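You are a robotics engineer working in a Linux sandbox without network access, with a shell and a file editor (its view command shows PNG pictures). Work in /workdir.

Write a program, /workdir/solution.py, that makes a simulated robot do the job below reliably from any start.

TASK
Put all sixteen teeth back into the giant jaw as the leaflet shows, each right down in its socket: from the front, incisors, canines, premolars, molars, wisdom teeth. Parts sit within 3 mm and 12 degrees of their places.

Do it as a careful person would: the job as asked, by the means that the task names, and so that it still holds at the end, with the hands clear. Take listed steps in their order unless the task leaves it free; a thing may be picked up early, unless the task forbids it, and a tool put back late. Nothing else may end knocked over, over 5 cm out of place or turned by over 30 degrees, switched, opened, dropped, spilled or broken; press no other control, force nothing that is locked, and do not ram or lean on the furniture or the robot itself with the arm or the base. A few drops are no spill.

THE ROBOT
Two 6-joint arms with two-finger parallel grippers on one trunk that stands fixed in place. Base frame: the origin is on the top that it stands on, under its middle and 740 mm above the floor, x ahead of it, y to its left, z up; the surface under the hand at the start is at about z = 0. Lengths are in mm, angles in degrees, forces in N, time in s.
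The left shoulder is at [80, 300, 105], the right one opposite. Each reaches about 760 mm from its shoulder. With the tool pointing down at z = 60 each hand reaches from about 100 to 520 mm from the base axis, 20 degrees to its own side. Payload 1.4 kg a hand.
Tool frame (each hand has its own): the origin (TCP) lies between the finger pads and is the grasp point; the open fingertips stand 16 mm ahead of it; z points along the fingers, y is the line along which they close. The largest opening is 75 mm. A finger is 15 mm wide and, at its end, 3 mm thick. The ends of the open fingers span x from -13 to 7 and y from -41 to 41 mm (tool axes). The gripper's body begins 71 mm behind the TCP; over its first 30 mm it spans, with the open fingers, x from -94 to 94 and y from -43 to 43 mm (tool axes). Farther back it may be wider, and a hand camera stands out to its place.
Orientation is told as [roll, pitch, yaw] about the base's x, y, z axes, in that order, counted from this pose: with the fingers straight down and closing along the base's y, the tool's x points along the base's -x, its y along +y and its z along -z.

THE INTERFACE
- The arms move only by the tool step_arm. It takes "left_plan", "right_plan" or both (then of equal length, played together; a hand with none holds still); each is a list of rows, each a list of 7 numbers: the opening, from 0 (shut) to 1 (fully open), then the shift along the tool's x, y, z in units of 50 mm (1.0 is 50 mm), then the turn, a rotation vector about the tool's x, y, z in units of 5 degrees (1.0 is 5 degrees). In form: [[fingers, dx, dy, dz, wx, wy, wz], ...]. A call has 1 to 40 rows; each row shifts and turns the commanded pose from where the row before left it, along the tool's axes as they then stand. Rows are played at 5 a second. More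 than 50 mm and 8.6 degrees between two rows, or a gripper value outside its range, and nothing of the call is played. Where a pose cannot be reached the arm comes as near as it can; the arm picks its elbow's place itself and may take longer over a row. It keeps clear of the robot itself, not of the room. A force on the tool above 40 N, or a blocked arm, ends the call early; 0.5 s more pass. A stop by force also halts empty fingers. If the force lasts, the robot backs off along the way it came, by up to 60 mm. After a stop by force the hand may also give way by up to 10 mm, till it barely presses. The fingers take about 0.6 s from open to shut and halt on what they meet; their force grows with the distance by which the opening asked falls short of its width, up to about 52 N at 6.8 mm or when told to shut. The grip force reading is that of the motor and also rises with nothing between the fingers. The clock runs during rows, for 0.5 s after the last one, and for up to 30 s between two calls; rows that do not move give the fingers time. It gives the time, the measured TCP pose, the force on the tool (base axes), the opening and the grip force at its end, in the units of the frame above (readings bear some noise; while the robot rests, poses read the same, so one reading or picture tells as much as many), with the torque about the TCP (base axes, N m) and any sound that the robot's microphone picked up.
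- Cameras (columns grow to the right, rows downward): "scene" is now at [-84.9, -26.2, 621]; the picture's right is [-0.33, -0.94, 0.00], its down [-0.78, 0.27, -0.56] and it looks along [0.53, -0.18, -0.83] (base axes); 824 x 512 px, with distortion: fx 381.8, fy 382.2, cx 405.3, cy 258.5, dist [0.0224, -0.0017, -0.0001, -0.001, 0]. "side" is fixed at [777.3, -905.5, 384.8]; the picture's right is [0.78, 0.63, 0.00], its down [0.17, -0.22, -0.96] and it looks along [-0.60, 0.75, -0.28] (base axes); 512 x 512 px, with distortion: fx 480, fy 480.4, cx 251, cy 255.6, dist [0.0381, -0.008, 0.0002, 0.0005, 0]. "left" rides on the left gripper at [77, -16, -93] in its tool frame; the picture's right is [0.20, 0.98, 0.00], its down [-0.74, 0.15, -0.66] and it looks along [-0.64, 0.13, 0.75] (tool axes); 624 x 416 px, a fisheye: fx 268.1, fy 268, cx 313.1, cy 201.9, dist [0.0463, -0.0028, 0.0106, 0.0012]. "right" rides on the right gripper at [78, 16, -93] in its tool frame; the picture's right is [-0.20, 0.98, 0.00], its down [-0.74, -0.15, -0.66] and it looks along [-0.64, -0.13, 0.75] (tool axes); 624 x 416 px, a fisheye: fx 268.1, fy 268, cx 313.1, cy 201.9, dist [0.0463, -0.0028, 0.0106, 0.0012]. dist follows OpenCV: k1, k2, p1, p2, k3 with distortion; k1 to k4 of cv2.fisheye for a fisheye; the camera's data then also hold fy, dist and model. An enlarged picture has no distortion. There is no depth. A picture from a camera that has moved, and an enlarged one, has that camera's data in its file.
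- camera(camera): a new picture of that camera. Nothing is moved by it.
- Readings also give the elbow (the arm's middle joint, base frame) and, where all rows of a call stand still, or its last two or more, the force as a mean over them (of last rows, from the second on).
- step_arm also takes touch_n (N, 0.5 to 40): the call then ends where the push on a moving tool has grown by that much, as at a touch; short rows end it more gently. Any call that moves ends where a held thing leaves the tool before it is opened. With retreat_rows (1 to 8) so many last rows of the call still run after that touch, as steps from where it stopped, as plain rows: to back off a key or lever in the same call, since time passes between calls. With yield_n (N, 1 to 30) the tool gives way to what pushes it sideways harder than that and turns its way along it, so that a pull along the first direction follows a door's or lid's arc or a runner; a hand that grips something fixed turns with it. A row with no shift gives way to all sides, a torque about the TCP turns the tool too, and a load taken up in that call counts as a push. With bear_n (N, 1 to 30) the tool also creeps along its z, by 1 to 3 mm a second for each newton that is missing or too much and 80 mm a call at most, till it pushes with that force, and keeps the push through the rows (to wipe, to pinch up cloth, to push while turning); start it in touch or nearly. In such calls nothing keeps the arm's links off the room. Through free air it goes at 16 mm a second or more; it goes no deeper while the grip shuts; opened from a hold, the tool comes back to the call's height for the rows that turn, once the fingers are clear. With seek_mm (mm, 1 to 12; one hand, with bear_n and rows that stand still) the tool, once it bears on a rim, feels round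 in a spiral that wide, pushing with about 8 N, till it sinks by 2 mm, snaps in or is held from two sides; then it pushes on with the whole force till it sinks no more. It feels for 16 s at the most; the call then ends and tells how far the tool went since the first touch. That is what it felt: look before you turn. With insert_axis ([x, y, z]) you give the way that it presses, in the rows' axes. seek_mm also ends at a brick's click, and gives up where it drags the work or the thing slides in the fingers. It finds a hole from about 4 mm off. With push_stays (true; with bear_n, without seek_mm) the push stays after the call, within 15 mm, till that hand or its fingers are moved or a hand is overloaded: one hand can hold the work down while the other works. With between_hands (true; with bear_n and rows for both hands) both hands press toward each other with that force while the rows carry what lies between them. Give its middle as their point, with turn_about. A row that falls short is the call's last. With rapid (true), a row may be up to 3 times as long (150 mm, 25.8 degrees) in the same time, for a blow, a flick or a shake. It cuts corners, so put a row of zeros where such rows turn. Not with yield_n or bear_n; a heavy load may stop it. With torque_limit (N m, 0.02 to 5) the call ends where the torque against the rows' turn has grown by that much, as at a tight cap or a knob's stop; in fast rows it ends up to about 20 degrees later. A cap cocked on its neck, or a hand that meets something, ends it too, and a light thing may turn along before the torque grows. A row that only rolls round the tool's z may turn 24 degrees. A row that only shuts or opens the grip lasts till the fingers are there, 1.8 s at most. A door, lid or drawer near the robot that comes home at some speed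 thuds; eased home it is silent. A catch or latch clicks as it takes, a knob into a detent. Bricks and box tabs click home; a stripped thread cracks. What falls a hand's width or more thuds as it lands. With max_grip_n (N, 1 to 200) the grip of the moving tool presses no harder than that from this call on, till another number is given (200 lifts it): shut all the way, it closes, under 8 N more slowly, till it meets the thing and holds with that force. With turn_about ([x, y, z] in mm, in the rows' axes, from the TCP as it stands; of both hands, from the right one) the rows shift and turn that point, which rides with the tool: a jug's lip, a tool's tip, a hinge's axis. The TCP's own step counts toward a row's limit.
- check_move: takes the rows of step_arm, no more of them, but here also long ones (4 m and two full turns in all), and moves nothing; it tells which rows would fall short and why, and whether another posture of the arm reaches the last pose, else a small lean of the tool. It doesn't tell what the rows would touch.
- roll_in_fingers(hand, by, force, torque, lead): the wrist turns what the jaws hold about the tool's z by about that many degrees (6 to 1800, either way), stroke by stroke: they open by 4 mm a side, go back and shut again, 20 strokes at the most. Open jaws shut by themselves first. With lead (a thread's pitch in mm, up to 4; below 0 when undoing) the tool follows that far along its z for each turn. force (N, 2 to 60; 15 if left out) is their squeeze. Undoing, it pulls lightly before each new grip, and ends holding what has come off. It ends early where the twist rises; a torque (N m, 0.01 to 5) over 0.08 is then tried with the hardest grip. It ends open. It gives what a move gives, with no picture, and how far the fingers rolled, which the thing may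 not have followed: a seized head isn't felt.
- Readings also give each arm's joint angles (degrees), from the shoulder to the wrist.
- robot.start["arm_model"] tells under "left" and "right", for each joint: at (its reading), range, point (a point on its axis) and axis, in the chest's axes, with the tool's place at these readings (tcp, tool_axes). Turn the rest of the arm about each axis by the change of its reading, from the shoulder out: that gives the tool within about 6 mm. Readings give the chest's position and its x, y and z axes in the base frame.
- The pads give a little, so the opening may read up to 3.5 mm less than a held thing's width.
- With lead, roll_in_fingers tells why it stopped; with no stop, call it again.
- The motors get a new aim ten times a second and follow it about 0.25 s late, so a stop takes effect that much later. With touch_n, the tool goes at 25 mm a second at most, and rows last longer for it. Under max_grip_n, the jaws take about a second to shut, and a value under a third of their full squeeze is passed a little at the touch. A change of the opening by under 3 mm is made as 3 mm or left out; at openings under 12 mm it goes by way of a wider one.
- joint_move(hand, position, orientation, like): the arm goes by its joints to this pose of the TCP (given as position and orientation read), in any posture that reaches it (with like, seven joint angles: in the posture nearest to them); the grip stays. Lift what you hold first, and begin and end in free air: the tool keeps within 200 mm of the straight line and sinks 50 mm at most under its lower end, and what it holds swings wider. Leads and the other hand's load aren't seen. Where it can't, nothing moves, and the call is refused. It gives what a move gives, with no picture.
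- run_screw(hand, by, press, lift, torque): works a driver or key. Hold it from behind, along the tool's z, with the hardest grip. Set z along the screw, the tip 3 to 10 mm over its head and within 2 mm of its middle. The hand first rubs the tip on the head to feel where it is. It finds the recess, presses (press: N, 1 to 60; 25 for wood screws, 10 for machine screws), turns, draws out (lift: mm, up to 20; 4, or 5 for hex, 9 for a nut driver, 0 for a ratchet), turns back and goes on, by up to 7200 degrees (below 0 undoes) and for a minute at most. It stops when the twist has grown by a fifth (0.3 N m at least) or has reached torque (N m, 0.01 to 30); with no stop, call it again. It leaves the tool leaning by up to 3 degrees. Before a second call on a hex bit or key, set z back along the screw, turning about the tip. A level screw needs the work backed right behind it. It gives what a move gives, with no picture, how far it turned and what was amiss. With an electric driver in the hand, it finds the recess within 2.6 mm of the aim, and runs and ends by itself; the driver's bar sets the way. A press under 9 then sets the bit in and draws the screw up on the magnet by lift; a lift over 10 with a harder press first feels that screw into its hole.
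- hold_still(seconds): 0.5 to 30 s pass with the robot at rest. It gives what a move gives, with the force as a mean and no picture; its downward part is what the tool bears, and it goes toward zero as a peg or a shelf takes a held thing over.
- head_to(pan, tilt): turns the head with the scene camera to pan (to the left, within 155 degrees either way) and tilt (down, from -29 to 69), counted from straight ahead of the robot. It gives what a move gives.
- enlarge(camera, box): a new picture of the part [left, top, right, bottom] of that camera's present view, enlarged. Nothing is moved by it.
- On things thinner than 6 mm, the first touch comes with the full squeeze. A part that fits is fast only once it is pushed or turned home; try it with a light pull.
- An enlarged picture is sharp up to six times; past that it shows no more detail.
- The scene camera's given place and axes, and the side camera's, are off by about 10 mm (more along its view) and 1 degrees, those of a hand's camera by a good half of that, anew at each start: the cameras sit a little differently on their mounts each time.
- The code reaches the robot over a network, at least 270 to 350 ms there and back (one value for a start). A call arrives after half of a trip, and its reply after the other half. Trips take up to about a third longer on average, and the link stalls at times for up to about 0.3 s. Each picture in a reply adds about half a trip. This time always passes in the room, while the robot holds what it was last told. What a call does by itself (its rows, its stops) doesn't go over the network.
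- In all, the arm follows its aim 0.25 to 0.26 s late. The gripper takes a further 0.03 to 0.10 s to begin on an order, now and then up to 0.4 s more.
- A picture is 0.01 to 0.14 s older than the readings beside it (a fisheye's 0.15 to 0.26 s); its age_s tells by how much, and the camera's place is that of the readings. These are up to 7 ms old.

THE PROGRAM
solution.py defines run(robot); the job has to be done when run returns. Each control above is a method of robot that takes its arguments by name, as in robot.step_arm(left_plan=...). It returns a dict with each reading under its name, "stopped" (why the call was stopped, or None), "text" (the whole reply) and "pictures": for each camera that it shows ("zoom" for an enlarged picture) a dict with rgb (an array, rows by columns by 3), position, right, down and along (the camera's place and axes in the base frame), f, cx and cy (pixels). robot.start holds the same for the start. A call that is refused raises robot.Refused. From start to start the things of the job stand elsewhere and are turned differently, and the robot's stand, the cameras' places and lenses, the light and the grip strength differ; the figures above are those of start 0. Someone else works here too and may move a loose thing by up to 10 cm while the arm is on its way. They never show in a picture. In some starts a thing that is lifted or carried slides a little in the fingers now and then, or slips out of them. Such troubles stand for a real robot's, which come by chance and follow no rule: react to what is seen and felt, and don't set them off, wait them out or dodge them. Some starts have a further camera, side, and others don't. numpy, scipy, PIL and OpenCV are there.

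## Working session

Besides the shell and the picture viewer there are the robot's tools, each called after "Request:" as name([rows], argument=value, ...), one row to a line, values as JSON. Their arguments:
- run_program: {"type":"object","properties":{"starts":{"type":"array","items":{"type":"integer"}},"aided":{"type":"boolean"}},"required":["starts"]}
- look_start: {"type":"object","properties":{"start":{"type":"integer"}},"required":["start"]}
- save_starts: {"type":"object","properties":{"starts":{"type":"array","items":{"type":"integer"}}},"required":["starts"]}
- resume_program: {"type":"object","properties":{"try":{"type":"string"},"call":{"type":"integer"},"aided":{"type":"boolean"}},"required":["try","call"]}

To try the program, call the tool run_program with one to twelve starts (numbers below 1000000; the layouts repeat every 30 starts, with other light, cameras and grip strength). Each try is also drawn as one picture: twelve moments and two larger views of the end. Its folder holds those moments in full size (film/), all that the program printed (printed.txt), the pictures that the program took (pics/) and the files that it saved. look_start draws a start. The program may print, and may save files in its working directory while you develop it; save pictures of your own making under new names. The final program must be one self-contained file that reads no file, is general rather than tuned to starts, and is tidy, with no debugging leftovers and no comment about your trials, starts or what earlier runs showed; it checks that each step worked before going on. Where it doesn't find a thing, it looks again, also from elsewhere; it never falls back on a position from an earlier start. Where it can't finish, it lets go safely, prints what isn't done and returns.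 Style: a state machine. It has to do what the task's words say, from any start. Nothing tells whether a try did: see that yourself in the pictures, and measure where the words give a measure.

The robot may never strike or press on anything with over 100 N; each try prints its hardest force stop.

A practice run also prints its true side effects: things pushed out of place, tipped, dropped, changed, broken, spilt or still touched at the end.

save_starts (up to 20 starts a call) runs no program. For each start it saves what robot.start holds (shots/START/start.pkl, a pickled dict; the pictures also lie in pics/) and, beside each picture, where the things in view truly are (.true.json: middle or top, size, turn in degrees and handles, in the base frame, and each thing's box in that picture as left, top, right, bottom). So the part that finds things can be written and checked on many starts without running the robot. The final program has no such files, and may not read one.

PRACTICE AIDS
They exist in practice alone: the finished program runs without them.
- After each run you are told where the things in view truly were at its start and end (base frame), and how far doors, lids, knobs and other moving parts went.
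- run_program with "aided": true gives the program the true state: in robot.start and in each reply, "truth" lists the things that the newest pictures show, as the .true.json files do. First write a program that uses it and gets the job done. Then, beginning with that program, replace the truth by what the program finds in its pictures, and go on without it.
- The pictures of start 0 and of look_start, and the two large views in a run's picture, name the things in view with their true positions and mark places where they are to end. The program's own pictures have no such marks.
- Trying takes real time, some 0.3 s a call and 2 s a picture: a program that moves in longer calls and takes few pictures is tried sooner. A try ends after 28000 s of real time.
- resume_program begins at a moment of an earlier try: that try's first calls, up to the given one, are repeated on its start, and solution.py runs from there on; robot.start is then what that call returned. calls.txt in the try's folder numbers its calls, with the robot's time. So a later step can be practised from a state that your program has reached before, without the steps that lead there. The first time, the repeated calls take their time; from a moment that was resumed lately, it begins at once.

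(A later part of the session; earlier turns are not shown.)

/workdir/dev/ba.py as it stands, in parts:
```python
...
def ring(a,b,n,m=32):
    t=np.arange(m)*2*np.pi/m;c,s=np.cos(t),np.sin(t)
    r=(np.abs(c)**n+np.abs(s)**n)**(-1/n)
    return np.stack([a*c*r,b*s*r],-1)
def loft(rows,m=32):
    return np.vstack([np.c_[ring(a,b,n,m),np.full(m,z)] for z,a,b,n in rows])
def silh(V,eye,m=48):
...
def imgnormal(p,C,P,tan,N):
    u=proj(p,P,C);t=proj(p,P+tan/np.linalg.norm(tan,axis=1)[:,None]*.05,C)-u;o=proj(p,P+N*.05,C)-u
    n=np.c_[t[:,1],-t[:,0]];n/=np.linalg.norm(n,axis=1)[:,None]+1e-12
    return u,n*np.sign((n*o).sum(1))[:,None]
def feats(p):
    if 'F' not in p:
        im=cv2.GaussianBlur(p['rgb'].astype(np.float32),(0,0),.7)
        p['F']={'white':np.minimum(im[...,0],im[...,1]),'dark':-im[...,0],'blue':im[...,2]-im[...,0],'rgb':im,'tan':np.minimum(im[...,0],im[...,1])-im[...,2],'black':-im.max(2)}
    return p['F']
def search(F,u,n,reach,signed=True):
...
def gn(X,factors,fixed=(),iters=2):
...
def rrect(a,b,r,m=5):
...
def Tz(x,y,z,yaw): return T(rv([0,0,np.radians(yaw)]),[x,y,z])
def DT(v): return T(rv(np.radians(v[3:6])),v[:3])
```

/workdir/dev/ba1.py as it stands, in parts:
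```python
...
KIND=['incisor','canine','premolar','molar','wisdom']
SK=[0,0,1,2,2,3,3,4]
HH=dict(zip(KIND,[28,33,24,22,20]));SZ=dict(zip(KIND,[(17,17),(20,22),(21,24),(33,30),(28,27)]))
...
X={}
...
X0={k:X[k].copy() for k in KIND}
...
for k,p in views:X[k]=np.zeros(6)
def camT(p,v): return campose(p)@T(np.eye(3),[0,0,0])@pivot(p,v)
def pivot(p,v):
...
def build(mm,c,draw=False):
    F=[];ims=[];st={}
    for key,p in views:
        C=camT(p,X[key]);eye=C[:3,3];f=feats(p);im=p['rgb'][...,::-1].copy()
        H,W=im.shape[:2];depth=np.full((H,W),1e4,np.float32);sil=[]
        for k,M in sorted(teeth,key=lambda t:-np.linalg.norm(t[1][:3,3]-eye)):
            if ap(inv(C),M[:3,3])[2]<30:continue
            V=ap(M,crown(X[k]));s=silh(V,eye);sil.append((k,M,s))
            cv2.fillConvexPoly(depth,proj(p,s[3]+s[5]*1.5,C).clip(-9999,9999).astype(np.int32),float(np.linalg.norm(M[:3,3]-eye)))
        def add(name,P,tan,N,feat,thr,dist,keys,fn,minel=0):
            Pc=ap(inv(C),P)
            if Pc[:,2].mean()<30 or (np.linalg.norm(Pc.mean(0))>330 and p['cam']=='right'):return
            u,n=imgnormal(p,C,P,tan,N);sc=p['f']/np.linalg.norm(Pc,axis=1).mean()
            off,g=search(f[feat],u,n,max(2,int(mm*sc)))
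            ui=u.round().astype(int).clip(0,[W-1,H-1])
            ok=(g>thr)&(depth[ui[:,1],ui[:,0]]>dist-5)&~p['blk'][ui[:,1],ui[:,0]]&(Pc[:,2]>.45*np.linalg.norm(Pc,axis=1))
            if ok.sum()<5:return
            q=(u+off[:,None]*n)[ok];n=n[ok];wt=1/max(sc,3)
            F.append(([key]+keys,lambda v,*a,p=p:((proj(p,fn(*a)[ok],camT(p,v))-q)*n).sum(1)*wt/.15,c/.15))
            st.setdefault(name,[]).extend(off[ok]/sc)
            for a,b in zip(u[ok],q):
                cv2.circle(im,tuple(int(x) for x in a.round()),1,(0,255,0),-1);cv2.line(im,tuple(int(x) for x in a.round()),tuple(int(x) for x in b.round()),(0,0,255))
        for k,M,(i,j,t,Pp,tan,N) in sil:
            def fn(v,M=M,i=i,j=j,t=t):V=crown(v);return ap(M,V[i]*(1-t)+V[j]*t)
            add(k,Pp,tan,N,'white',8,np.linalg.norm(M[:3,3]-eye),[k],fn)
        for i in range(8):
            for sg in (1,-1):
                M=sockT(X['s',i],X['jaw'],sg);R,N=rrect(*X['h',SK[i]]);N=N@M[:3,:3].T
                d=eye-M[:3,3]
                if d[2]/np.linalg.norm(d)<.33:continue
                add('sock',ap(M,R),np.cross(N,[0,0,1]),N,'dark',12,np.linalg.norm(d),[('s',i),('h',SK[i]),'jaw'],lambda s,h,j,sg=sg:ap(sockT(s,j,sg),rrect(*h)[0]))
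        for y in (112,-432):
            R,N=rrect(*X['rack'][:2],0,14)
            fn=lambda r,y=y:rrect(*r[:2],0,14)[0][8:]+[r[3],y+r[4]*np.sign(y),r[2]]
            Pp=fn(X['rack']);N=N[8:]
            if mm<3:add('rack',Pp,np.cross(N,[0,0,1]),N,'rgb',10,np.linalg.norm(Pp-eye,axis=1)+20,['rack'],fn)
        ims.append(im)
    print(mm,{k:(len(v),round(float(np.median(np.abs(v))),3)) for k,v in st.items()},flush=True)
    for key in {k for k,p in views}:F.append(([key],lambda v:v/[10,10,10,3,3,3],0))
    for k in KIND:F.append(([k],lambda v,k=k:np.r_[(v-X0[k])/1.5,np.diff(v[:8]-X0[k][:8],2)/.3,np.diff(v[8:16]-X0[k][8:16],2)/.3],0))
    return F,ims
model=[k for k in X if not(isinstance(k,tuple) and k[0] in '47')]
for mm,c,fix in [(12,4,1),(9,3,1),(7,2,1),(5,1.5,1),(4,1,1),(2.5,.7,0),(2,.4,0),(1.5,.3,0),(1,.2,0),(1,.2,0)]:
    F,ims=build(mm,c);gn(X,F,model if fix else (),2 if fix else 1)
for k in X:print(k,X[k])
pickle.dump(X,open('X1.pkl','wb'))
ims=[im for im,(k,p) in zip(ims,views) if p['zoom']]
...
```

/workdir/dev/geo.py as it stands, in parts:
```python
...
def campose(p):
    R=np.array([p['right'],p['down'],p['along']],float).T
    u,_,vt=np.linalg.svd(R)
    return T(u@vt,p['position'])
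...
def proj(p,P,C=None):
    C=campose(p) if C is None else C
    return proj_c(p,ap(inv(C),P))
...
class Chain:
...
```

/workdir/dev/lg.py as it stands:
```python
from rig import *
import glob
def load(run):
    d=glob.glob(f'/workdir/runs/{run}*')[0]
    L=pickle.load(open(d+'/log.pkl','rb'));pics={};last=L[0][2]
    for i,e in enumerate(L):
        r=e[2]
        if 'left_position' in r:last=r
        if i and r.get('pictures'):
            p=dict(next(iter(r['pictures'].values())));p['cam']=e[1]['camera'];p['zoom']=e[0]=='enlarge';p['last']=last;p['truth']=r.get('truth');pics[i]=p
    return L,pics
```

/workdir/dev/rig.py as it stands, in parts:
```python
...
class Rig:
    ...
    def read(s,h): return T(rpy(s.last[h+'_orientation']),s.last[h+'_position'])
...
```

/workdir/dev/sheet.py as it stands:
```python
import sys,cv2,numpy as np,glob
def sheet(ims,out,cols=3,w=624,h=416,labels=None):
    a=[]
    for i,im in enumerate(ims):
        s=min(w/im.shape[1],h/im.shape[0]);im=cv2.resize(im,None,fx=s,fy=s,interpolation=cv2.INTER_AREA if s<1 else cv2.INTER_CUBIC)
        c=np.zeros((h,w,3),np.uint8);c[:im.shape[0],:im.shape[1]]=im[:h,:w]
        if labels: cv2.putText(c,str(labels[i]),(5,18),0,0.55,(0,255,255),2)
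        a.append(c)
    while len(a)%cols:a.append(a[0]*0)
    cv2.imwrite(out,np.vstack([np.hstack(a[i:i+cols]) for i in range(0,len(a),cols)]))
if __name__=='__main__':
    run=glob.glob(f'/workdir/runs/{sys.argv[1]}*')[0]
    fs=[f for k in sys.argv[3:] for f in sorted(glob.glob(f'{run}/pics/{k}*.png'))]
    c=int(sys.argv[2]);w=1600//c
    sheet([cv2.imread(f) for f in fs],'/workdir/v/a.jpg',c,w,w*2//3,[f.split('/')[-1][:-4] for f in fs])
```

View /workdir/v/a.jpg

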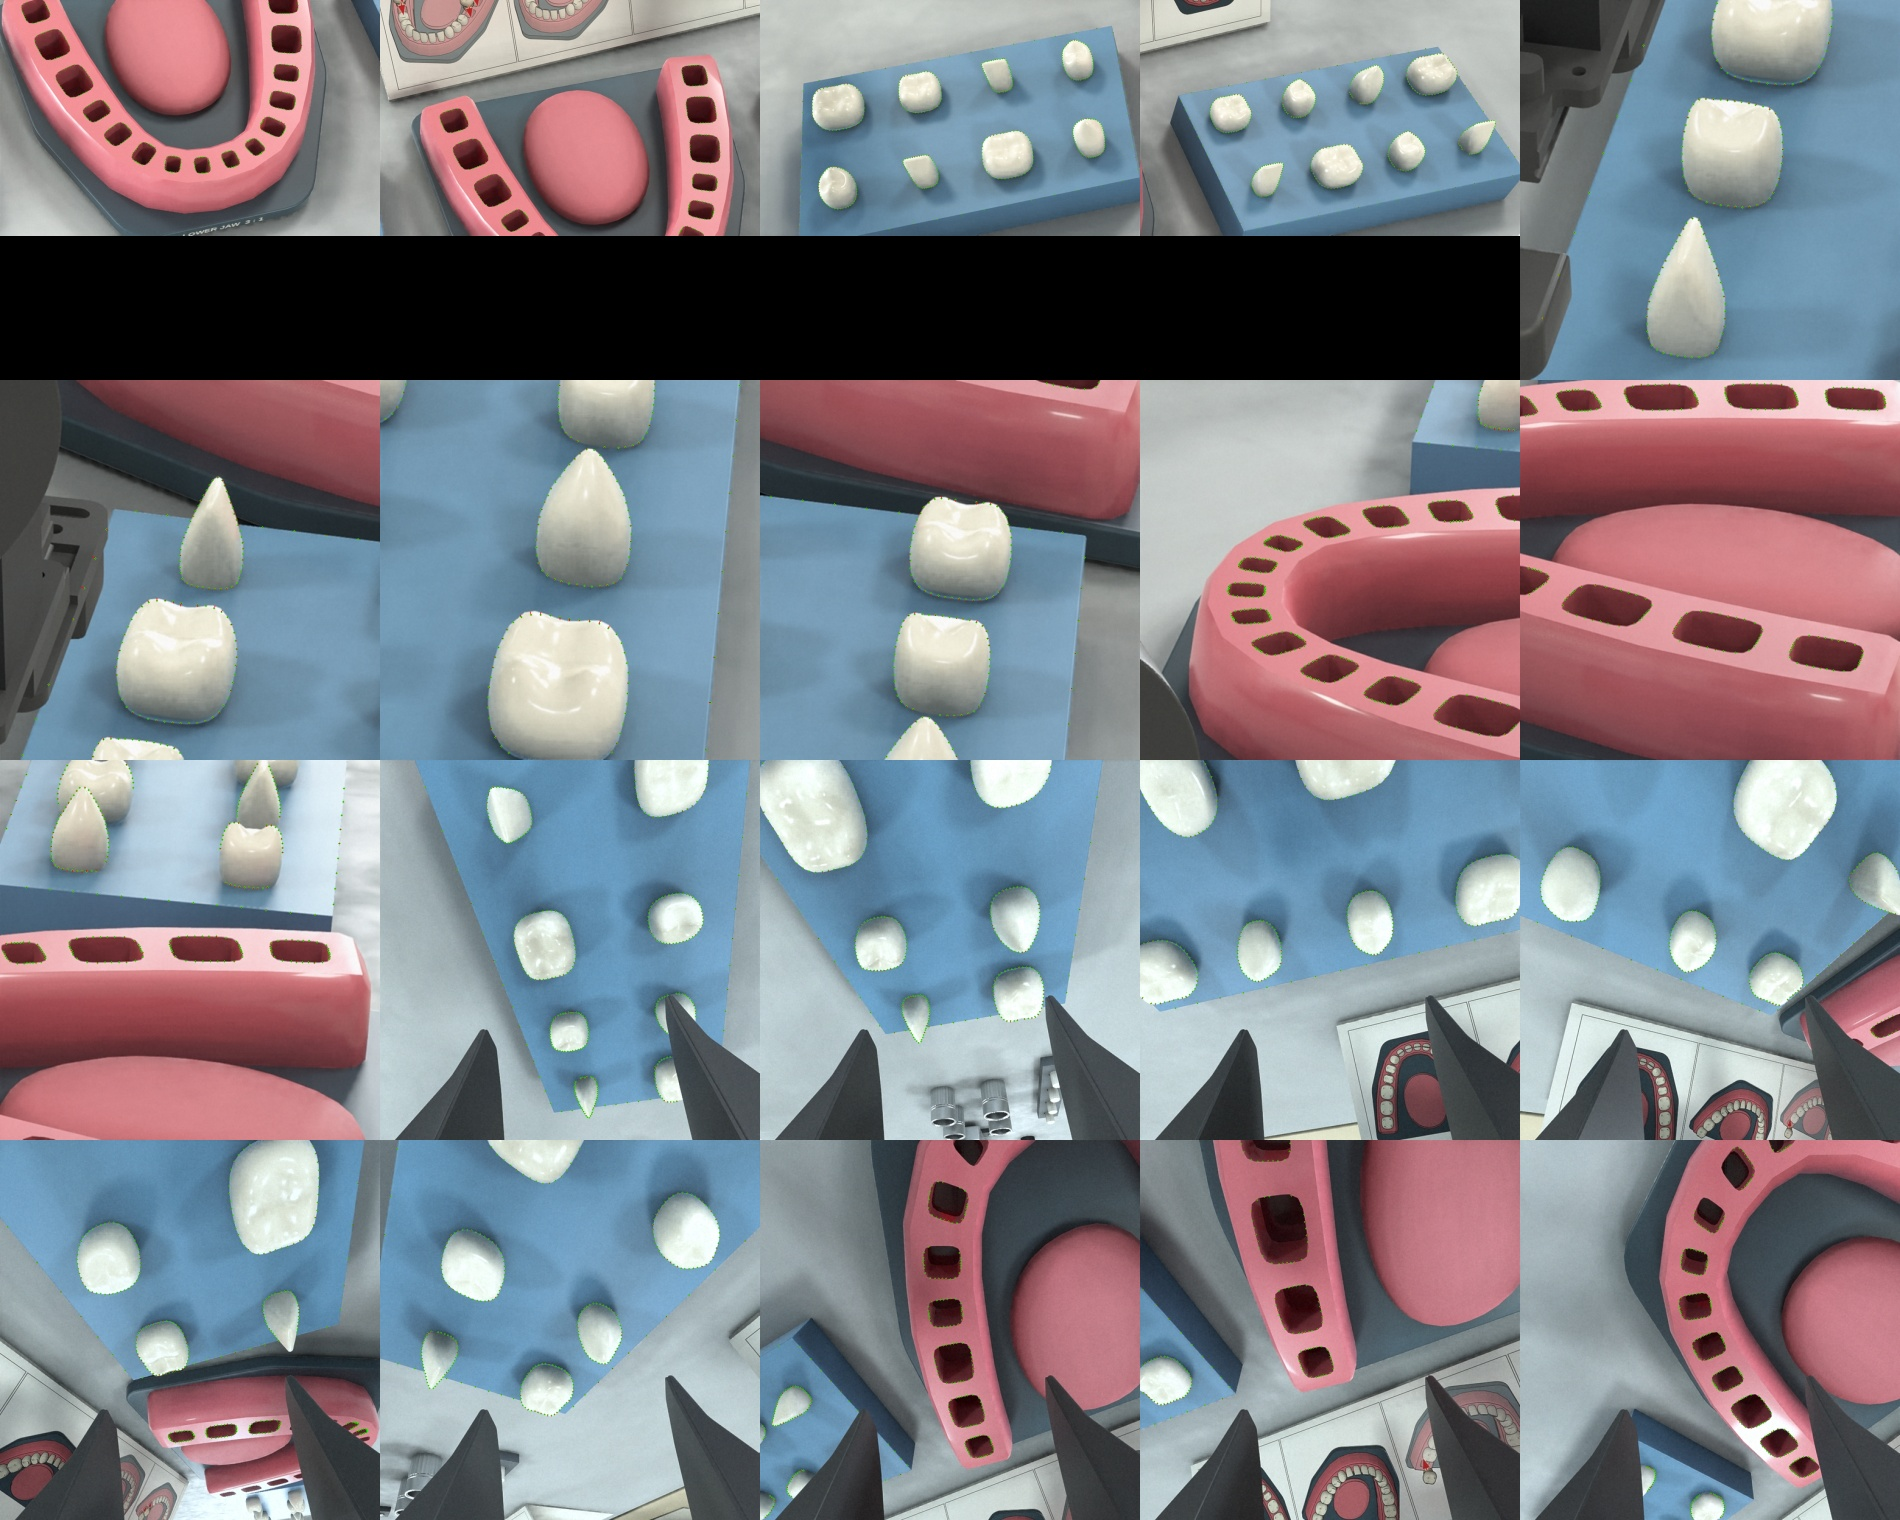

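```bash
cd /workdir/dev; python3 - <<'EOF'
s=open('ba1.py').read()
s=s.replace("def camT(p,v)","""X.update(pickle.load(open('X1.pkl','rb')))
for i in range(5):X['h',i][2]=4.
for k in KIND:
    X[k][19]=HH[k]
X['incisor'][[6,7,14,15]]=[8.5,8,2.2,.6];X['canine'][[6,7,14,15]]=[3.8,.8,2.6,.6]
for k in KIND:X0[k]=X[k].copy()
X['pp']=np.zeros(4)
def sup(a,b,n):
    R=ring(a,b,n,24);N=np.sign(R)*np.abs(R/[a,b])**(n-1)/[a,b];N/=np.linalg.norm(N,axis=1)[:,None]
    return np.c_[R,np.zeros(24)],np.c_[N,np.zeros(24)]
def camT(p,v)""")
s=s.replace("R,N=rrect(*X['h',SK[i]])","R,N=sup(*X['h',SK[i]])").replace("rrect(*h)[0]","sup(*h)[0]")
s=s.replace("s=silh(V,eye)","s=silh(V,eye,96)")
s=s.replace("F.append(([key]+keys,lambda v,*a,p=p:((proj(p,fn(*a)[ok],camT(p,v))-q)*n)","F.append(([key,'pp']+keys,lambda v,pp,*a,p=p:((proj(p,fn(*a)[ok],camT(p,v))+(0 if p['zoom'] else pp[:2]+pp[2]*(q-[312,208])/100)-q)*n)")
s=s.replace("[(12,4,1),(9,3,1),(7,2,1),(5,1.5,1),(4,1,1),(2.5,.7,0),(2,.4,0),(1.5,.3,0),(1,.2,0),(1,.2,0)]","[(2.5,.7,0),(2,.5,0),(2,.4,0),(1.5,.3,0),(1.5,.3,0),(1.5,.25,0),(1.2,.25,0),(1.2,.25,0)]")
s=s.replace("(v-X0[k])/1.5,","(v-X0[k])/1.5,(v[19]-HH[k])/.03,")
s=s.replace("pickle.dump(X,open('X1.pkl','wb'))","pickle.dump(X,open('X2.pkl','wb'));pickle.dump([(k,camT(p,X[k]),campose(p),p.get('last')) for k,p in views if not p['zoom'] or p['cam']!='right'],open('cams.pkl','wb'))")
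s=s.replace("for k in X:print(k,X[k])","for k in model:print(k,X[k])")
open('ba2.py','w').write(s)
EOF
time python3 ba2.py
cat > kin1.py <<'EOF'
from ba import *
d=pickle.load(open('../shots/3/start.pkl','rb'));ch=Chain(d['arm_model']['right'])
D=[c for c in pickle.load(open('cams.pkl','rb')) if isinstance(c[0][1],int)]
obs=[]
for k,Ct,Cr,last in D:
    q=np.array(last['right_joint angles'])[ch.k];Tr=T(rpy(last['right_orientation']),last['right_position'])
    Xn=inv(Tr)@Cr
    obs.append((q,Ct,Cr,Xn))
Xn=obs[0][3].copy();Xn[:3,3]=np.mean([o[3][:3,3] for o in obs],0);print('mount',Xn[:3,3],np.std([o[3][:3,3] for o in obs],0))
print('fk vs read',np.array([(ch.fk(q)@Xn)[:3,3]-Cr[:3,3] for q,Ct,Cr,_ in obs]).std(0))
def res(v,use):
    out=[]
    for q,Ct,Cr,_ in obs:
        Tr=Cr@inv(Xn);E=ch.fk(q+v[:6]*use[0])@inv(ch.fk(q))
        Tp=DT(v[12:18]*use[2])@E@Tr@DT(v[6:12]*use[1]);Tt=Ct@inv(Xn)
        out.append(np.r_[Tp[:3,3]-Tt[:3,3],np.degrees(vr(Tp[:3,:3]@Tt[:3,:3].T))])
    return np.array(out)
print(res(np.zeros(18),(0,0,0)))
for use in [(0,1,0),(1,0,0),(1,1,0),(0,1,1),(1,1,1)]:
    r=least_squares(lambda v:np.r_[(res(v,use)/[1,1,1,.3,.3,.3]).ravel(),v/10],np.zeros(18))
    print(use,r.x,'\n   rms',res(r.x,use).std(0))
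print(res(r.x,use))
EOF
python3 kin1.py
```

```text
2.5 {'sock': (7093, 0.082), 'molar': (4344, 0.136), 'wisdom': (2939, 0.154), 'incisor': (4798, 0.195), 'premolar': (5097, 0.262), 'canine': (2981, 0.244), 'rack': (1126, 0.119)}
2 {'sock': (7095, 0.079), 'molar': (4304, 0.136), 'wisdom': (2925, 0.168), 'incisor': (4807, 0.116), 'premolar': (5318, 0.132), 'canine': (2964, 0.119), 'rack': (1136, 0.127)}
2 {'sock': (7096, 0.077), 'molar': (4291, 0.133), 'wisdom': (2928, 0.172), 'incisor': (4811, 0.107), 'premolar': (5315, 0.115), 'canine': (2965, 0.114), 'rack': (1138, 0.125)}
1.5 {'sock': (7095, 0.075), 'molar': (4155, 0.124), 'wisdom': (2823, 0.162), 'incisor': (4791, 0.101), 'premolar': (5199, 0.106), 'canine': (2946, 0.112), 'rack': (1138, 0.119)}
1.5 {'sock': (7093, 0.073), 'molar': (4147, 0.122), 'wisdom': (2810, 0.155), 'incisor': (4789, 0.098), 'premolar': (5223, 0.103), 'canine': (2945, 0.111), 'rack': (1138, 0.116)}
1.5 {'sock': (7093, 0.073), 'molar': (4146, 0.121), 'wisdom': (2807, 0.148), 'incisor': (4790, 0.097), 'premolar': (5092, 0.099), 'canine': (2945, 0.11), 'rack': (1138, 0.117)}
1.2 {'sock': (7093, 0.073), 'molar': (4138, 0.121), 'wisdom': (2788, 0.144), 'incisor': (4788, 0.097), 'premolar': (5150, 0.098), 'canine': (2937, 0.11), 'rack': (1133, 0.117)}
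1.2 {'sock': (7093, 0.073), 'molar': (4137, 0.119), 'wisdom': (2789, 0.143), 'incisor': (4787, 0.096), 'premolar': (5194, 0.098), 'canine': (2938, 0.109), 'rack': (1133, 0.115)}
incisor [ 7.16  7.5   7.8   8.1   8.33  8.56  8.43  6.62  7.91  8.48  8.54  7.64  5.52  4.1   2.23 -0.1   2.95  3.11  2.79 27.99]
canine [ 8.57  9.25  9.81 10.15  9.59  7.82  3.14  0.38 10.11 10.96 11.11 10.21  7.93  5.36  2.14  0.54  2.49  2.51  1.91 32.97]
premolar [ 9.11  9.86 10.38 10.56 10.25  8.22  3.54 -1.64 10.53 11.36 11.9  12.05 11.68 11.    9.55  5.92  2.51  2.43  2.59 23.95]
molar [14.42 15.54 16.24 16.44 16.03 14.16 10.84  6.3  13.19 14.26 14.84 14.99 14.36 12.71 10.18  6.66  2.93  3.13  7.37 22.02]
wisdom [12.18 13.17 13.77 14.01 13.51 12.    8.93  5.38 11.85 12.8  13.35 13.5  12.98 11.36  9.05  6.31  2.94  3.07  8.7  20.01]
('s', 0) [222.23   9.83   6.95]
('s', 1) [227.46  28.7   24.03]
('s', 2) [239.84  45.51  47.03]
('s', 3) [258.68  58.87  61.99]
('s', 4) [280.22  68.91  67.99]
('s', 5) [308.35  78.58  73.01]
('s', 6) [342.97  87.54  77.98]
('s', 7) [375.7   93.39  81.94]
('h', 0) [5.12 6.1  4.05]
('h', 1) [6.32 8.1  4.1 ]
('h', 2) [7.   8.69 4.09]
('h', 3) [12.47 10.78  4.16]
('h', 4) [10.25  9.26  4.04]
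jaw [-159.97   46.78   -0.03]
rack [ 65.88 111.95  32.61 320.03  -0.02]
pp [-0.35 -0.23  0.01  0.  ]
mount [ 77.65  16.2  -94.17] [0.21 0.37 0.18]
fk vs read [0.24 0.26 0.2 ]
[[-2.13 -2.93  7.51 -2.78  0.13  0.67]
 [-0.41 -1.03  9.18 -2.94  0.13  0.56]
 [-2.86 -2.06  8.4  -2.24 -1.04  0.65]
 [-2.48 -4.05  7.86 -1.74 -1.09  0.74]
 [-2.12 -4.88  6.65 -1.31 -0.65  0.93]
 [-3.52 -2.41  9.21 -2.92 -0.42  0.09]
 [-1.72  1.47  6.55 -1.31 -1.58  0.86]
 [-1.33  0.04  6.99 -1.44 -1.93  0.42]
 [-1.12  2.13  6.91 -1.45 -1.43  0.87]
 [-0.01  2.97  7.13 -1.48 -1.3   0.89]
 [-2.02  2.77  6.54 -0.71 -1.79  0.94]
 [-1.    1.4   6.78 -0.87 -2.06  0.46]
 [-1.39  2.39  7.84  0.59 -1.7   0.71]
 [-0.26  2.29  8.29  0.6  -1.33  0.87]
 [-0.99  0.89  7.61  0.42 -1.83  0.28]
 [-2.42  3.76  7.39 -0.07 -2.07  0.62]
 [-1.83  2.93  7.61 -0.22 -2.11  0.31]
 [-2.63  3.92  8.17  1.31 -1.52  0.7 ]
 [-1.68  3.03  8.47  1.32 -1.52  0.27]
 [-2.88  3.28  8.96  0.8  -2.01  0.15]]
(0, 1, 0) [ 0.    0.    0.    0.    0.    0.    0.87 -0.88  7.62 -0.85  1.53  0.8   0.    0.    0.    0.    0.    0.  ] 
   rms [1.02 2.83 0.88 0.87 0.52 0.21]
(1, 0, 0) [-0.89  1.3   0.28 -0.18 -1.42 -0.13  0.    0.    0.    0.    0.    0.    0.    0.    0.    0.    0.    0.  ] 
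   rms [1.21 2.56 1.5  0.58 0.3  0.13]
(1, 1, 0) [-0.8   0.68 -0.04  0.34 -1.29 -7.57 -1.01  5.29  4.78 -0.17  0.74  7.56  0.    0.    0.    0.    0.    0.  ] 
   rms [1.06 2.43 0.83 0.39 0.11 0.13]
(0, 1, 1) [ 0.    0.    0.    0.    0.    0.    0.7  -0.69  1.49 -0.56  1.32  0.95  0.17 -0.88 -2.28  0.36  0.47  0.22] 
   rms [1.01 2.52 1.37 0.83 0.43 0.22]
(1, 1, 1) [-1.49  0.44  0.69  0.69 -1.28 -1.32 -1.9   0.44  0.6  -0.12  0.6   1.84  1.13 -2.34 -6.17  0.18 -0.82  1.21] 
   rms [0.46 0.59 0.22 0.11 0.12 0.13]
[[ 0.01 -0.8   0.21  0.11 -0.06 -0.14]
 [ 1.01  0.75  0.15 -0.13 -0.04  0.06]
 [ 0.43  0.47  0.13  0.06 -0.09  0.21]
 [ 0.3  -0.14 -0.    0.   -0.01  0.15]
 [-0.4  -0.13 -0.24  0.08  0.23  0.11]
 [-0.49 -0.51  0.04 -0.13 -0.07 -0.2 ]
 [-0.35  0.43 -0.09  0.05  0.19  0.07]
 [ 0.16 -1.02 -0.07 -0.03 -0.17 -0.15]
 [-0.31  0.41  0.1   0.04  0.21  0.07]
 [-0.12  0.72 -0.08  0.05  0.09  0.09]
 [-0.46  0.55 -0.05 -0.05  0.19  0.15]
 [ 0.66 -0.82 -0.16 -0.04 -0.1  -0.11]
 [-0.44  0.49 -0.31 -0.03  0.07  0.13]
 [-0.17  0.01 -0.22 -0.38  0.03  0.07]
 [ 0.23 -0.87 -0.33  0.06  0.05 -0.17]
 [-0.42  0.37 -0.07 -0.03 -0.04  0.04]
 [ 0.34 -0.45  0.21  0.   -0.09 -0.16]
 [-0.85  0.85 -0.04  0.1  -0.07  0.1 ]
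 [ 0.59  0.18  0.23  0.1  -0.02 -0.1 ]
 [ 0.27 -0.46  0.65  0.05 -0.14 -0.17]]
real	0m36.173s
user	0m35.729s
sys	0m0.644s
```

```bash
cd /workdir/dev; df -h /workdir | tail -1; cat > ba3.py <<'EOF'
from ba import *
from sheet import sheet
KIND=['incisor','canine','premolar','molar','wisdom']
TT=np.array([0,.1,.25,.42,.6,.75,.9,1])
X2=pickle.load(open('X2.pkl','rb'));cams={c[0]:c[1] for c in pickle.load(open('cams.pkl','rb'))}
def crown(v): return loft(zip(TT*v[19],np.maximum(v[:8],.3),np.maximum(v[8:16],.3),np.interp(TT,[0,.6,1],v[16:19])))
ZR=np.array([0,-9,-16,-22,-25,-26.])
def root(v): return loft(zip(ZR,v[:6],v[6:12],np.interp(ZR,[-26,-9],[v[13],v[12]])))
X={};obs=[]
for i,k in enumerate(KIND):
    a,b=X2['h',i][:2]-.7;pr=np.array([1,.95,.75,.45,.28,.12])
    X[k]=np.r_[a*(pr if k!='molar' else np.array([1,.95,.87,.75,.65,.55])),b*pr,4,2.5]
X0={k:X[k].copy() for k in KIND}
for run,key,items in [('006',('4','side'),[('molar',(20,22,24)),('premolar',(66,68,70)),('incisor',(43,45,47))]),('007',('7','side'),[('wisdom',(101,103,105)),('canine',(119,121,123)),('incisor',(137,139,141))])]:
    L,P=load(run)
    for k,ids in items:
        for i in ids:
            p=P[i];t=max(p['truth'],key=lambda t:t['centre'][2]);H=X2[k][19]
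            M=Tz(*t['centre'][:2],t['centre'][2]-(H-26)/2,t['yaw']);X[run,i]=np.zeros(6)
            f=feats(p);f['white']=f['rgb'].min(2)
            im=p['rgb'].astype(int);p['blk']=ndi.binary_dilation(ndi.binary_opening((im.max(2)<105)&(im.max(2)-im.min(2)<22),iterations=4),iterations=6)
            obs.append(((run,i),k,p,cams[key],M))
for mm,c,fix in [(4,1.5,1),(3,1,1),(2,.6,0),(1.5,.4,0),(1,.25,0),(1,.2,0),(.8,.2,0)]:
    F=[];ims=[];st=[]
    for key,k,p,C,M in obs:
        Mt=M@DT(X[key]);eye=C[:3,3];f=feats(p);im=p['rgb'][...,::-1].copy();Vc=crown(X2[k]);H,W=im.shape[:2]
        cm=np.zeros((H,W),np.uint8);cv2.fillConvexPoly(cm,cv2.convexHull(proj(p,ap(Mt,Vc),C).astype(np.int32)),1);cm=cv2.dilate(cm,np.ones((7,7)))
        for part in ('root','crown'):
            fv=(lambda v:root(v)) if part=='root' else (lambda v,Vc=Vc:Vc)
            i,j,t,Pp,tan,N=silh(ap(Mt,fv(X[k])),eye,96)
            u,n=imgnormal(p,C,Pp,tan,N);sc=p['f']/np.linalg.norm(Pp[0]-eye)
            off,g=search(f['tan' if part=='root' else 'white'],u,n,int(mm*sc));ui=u.round().astype(int).clip(0,511)
            ok=(g>8)&~p['blk'][ui[:,1],ui[:,0]]&((cm[ui[:,1],ui[:,0]]==0) if part=='root' else ap(inv(Mt),Pp)[:,2]<9)
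            q=(u+off[:,None]*n)[ok];n=n[ok];st+=list(off[ok]/sc)
            def fn(x,v,fv=fv,i=i,j=j,t=t,ok=ok,q=q,n=n,p=p,C=C,M=M,sc=sc):
                V=fv(v);return ((proj(p,ap(M@DT(x),(V[i]*(1-t)+V[j]*t)[ok]),C)-q)*n).sum(1)/sc/.15
            F.append(([key,k],fn,c/.15))
            for a in u[ok]:cv2.circle(im,tuple(int(x) for x in a.round()),1,(0,255,0),-1)
        u=proj(p,Mt[:3,3],C).astype(int);ims.append(im[max(0,u[1]-130):u[1]+190,max(0,u[0]-160):u[0]+160])
        F.append(([key],lambda v:v/[1,1,1,4,4,1],0))
    for k in KIND:F.append(([k],lambda v,k=k:np.r_[(v-X0[k])/1,np.diff((v-X0[k])[:6],2)/.4,np.diff((v-X0[k])[6:12],2)/.4],0))
    gn(X,F,KIND if fix else (),2);print(mm,np.median(np.abs(st)))
for k in X:print(k,X[k])
pickle.dump(X,open('X3.pkl','wb'));sheet(ims,'../v/a.jpg',6,280,280)
EOF
python3 ba3.py
cat > fing.py <<'EOF'
from ba import *
from sheet import sheet
L,P=load('007');ims=[]
for i in (14,16,18,20,23,25,27,29):
    p=P[i];h=p['cam'];r=p['last'];Tr=T(rpy(r[h+'_orientation']),r[h+'_position']);Xn=inv(Tr)@campose(p);w=r[h+'_grip_width']
    print(i,w,Xn[:3,3])
    Y,Z=np.meshgrid(np.arange(-65,65,.2),np.arange(28,-52,-.2))
    m=proj(p,np.stack([Y*0+7,Y,Z],-1),Xn).astype(np.float32)
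    im=cv2.remap(cv2.LUT(p['rgb'][...,::-1],(255*(np.arange(256)/255)**.6).astype(np.uint8)),m[...,0],m[...,1],1)
    for z in range(-44,27,10):cv2.line(im,(0,int((28-z)*5)),(650,int((28-z)*5)),(0,160,0) if z!=16 else (0,0,255))
    for y in (w/2,-w/2):cv2.line(im,(int((y+65)*5),0),(int((y+65)*5),400),(0,0,255))
    ims.append(im)
sheet(ims,'../v/b.jpg',2,650,400)
EOF
python3 fing.py
```

```text
/dev/vda        252G  1.8G   80G   3% /
4 0.6568885809800995
3 0.25763598568862256
2 0.2443344906374575
1.5 0.05941277926894219
1 0.03904944912009581
1 0.03737199744219165
0.8 0.035855734453432556
incisor [4.62 4.61 3.7  2.52 1.77 0.99 5.53 5.66 4.53 3.11 2.1  1.14 4.21 2.27]
canine [5.55 5.6  4.44 2.97 2.08 1.04 7.63 7.64 6.16 4.24 2.84 1.69 4.59 2.36]
premolar [6.53 6.52 5.21 3.58 2.54 1.74 8.19 8.2  6.59 4.55 3.28 1.91 4.08 2.14]
molar [12.08 11.87 10.66  9.1   8.1   7.49 10.12 10.25  8.61  5.97  4.24  2.56  4.62  4.83]
wisdom [9.83 9.73 7.67 5.1  3.58 2.3  8.8  8.84 7.08 4.88 3.25 1.65 4.16 2.56]
('006', 20) [ 0.26  0.44 -0.76  1.98 -3.96  0.2 ]
('006', 22) [ 0.52 -0.2  -0.83  1.51 -0.83  0.27]
('006', 24) [-0.4  -0.04 -0.22 -0.62  0.17 -0.03]
('006', 66) [ 0.2  -0.3  -0.42  1.19 -3.67  0.17]
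('006', 68) [ 0.23  0.3  -0.9   0.55 -1.   -0.48]
('006', 70) [-0.31  0.15 -0.37 -1.09  0.12  0.05]
('006', 43) [-0.02 -0.04 -0.52 -3.52 -4.3  -0.76]
('006', 45) [ 0.09 -0.36 -0.79 -3.51 -1.15 -0.55]
('006', 47) [ 0.36  0.09 -0.37 -5.34  0.2   0.08]
('007', 101) [ 0.37 -0.09 -0.57  1.73 -1.95  0.35]
('007', 103) [ 0.19  0.33 -0.25  1.04 -0.6   0.28]
('007', 105) [-0.02  0.45 -0.39  0.17 -1.19 -0.38]
('007', 119) [-0.06 -0.49 -0.62  0.79 -1.83  0.25]
('007', 121) [ 0.11  0.14 -0.38  0.45 -1.48 -0.2 ]
('007', 123) [ 0.43  0.05 -0.35 -0.06 -1.61 -0.12]
('007', 137) [ 0.42 -0.36 -0.37  1.02 -2.02 -0.27]
('007', 139) [ 0.35  0.05  0.1   0.5  -1.13 -0.21]
('007', 141) [ 0.31  0.    0.08 -0.58 -0.96  0.39]
14 74.9 [ 77.84  16.07 -94.09]
16 49.1 [ 77.9   16.14 -93.93]
18 23.0 [ 77.87  16.27 -93.93]
20 0.0 [ 77.87  16.27 -93.93]
23 74.9 [ 76.96 -15.5  -92.97]
25 49.1 [ 76.96 -15.5  -92.87]
27 23.0 [ 77.12 -15.5  -92.73]
29 0.0 [ 77.15 -15.37 -92.73]
```

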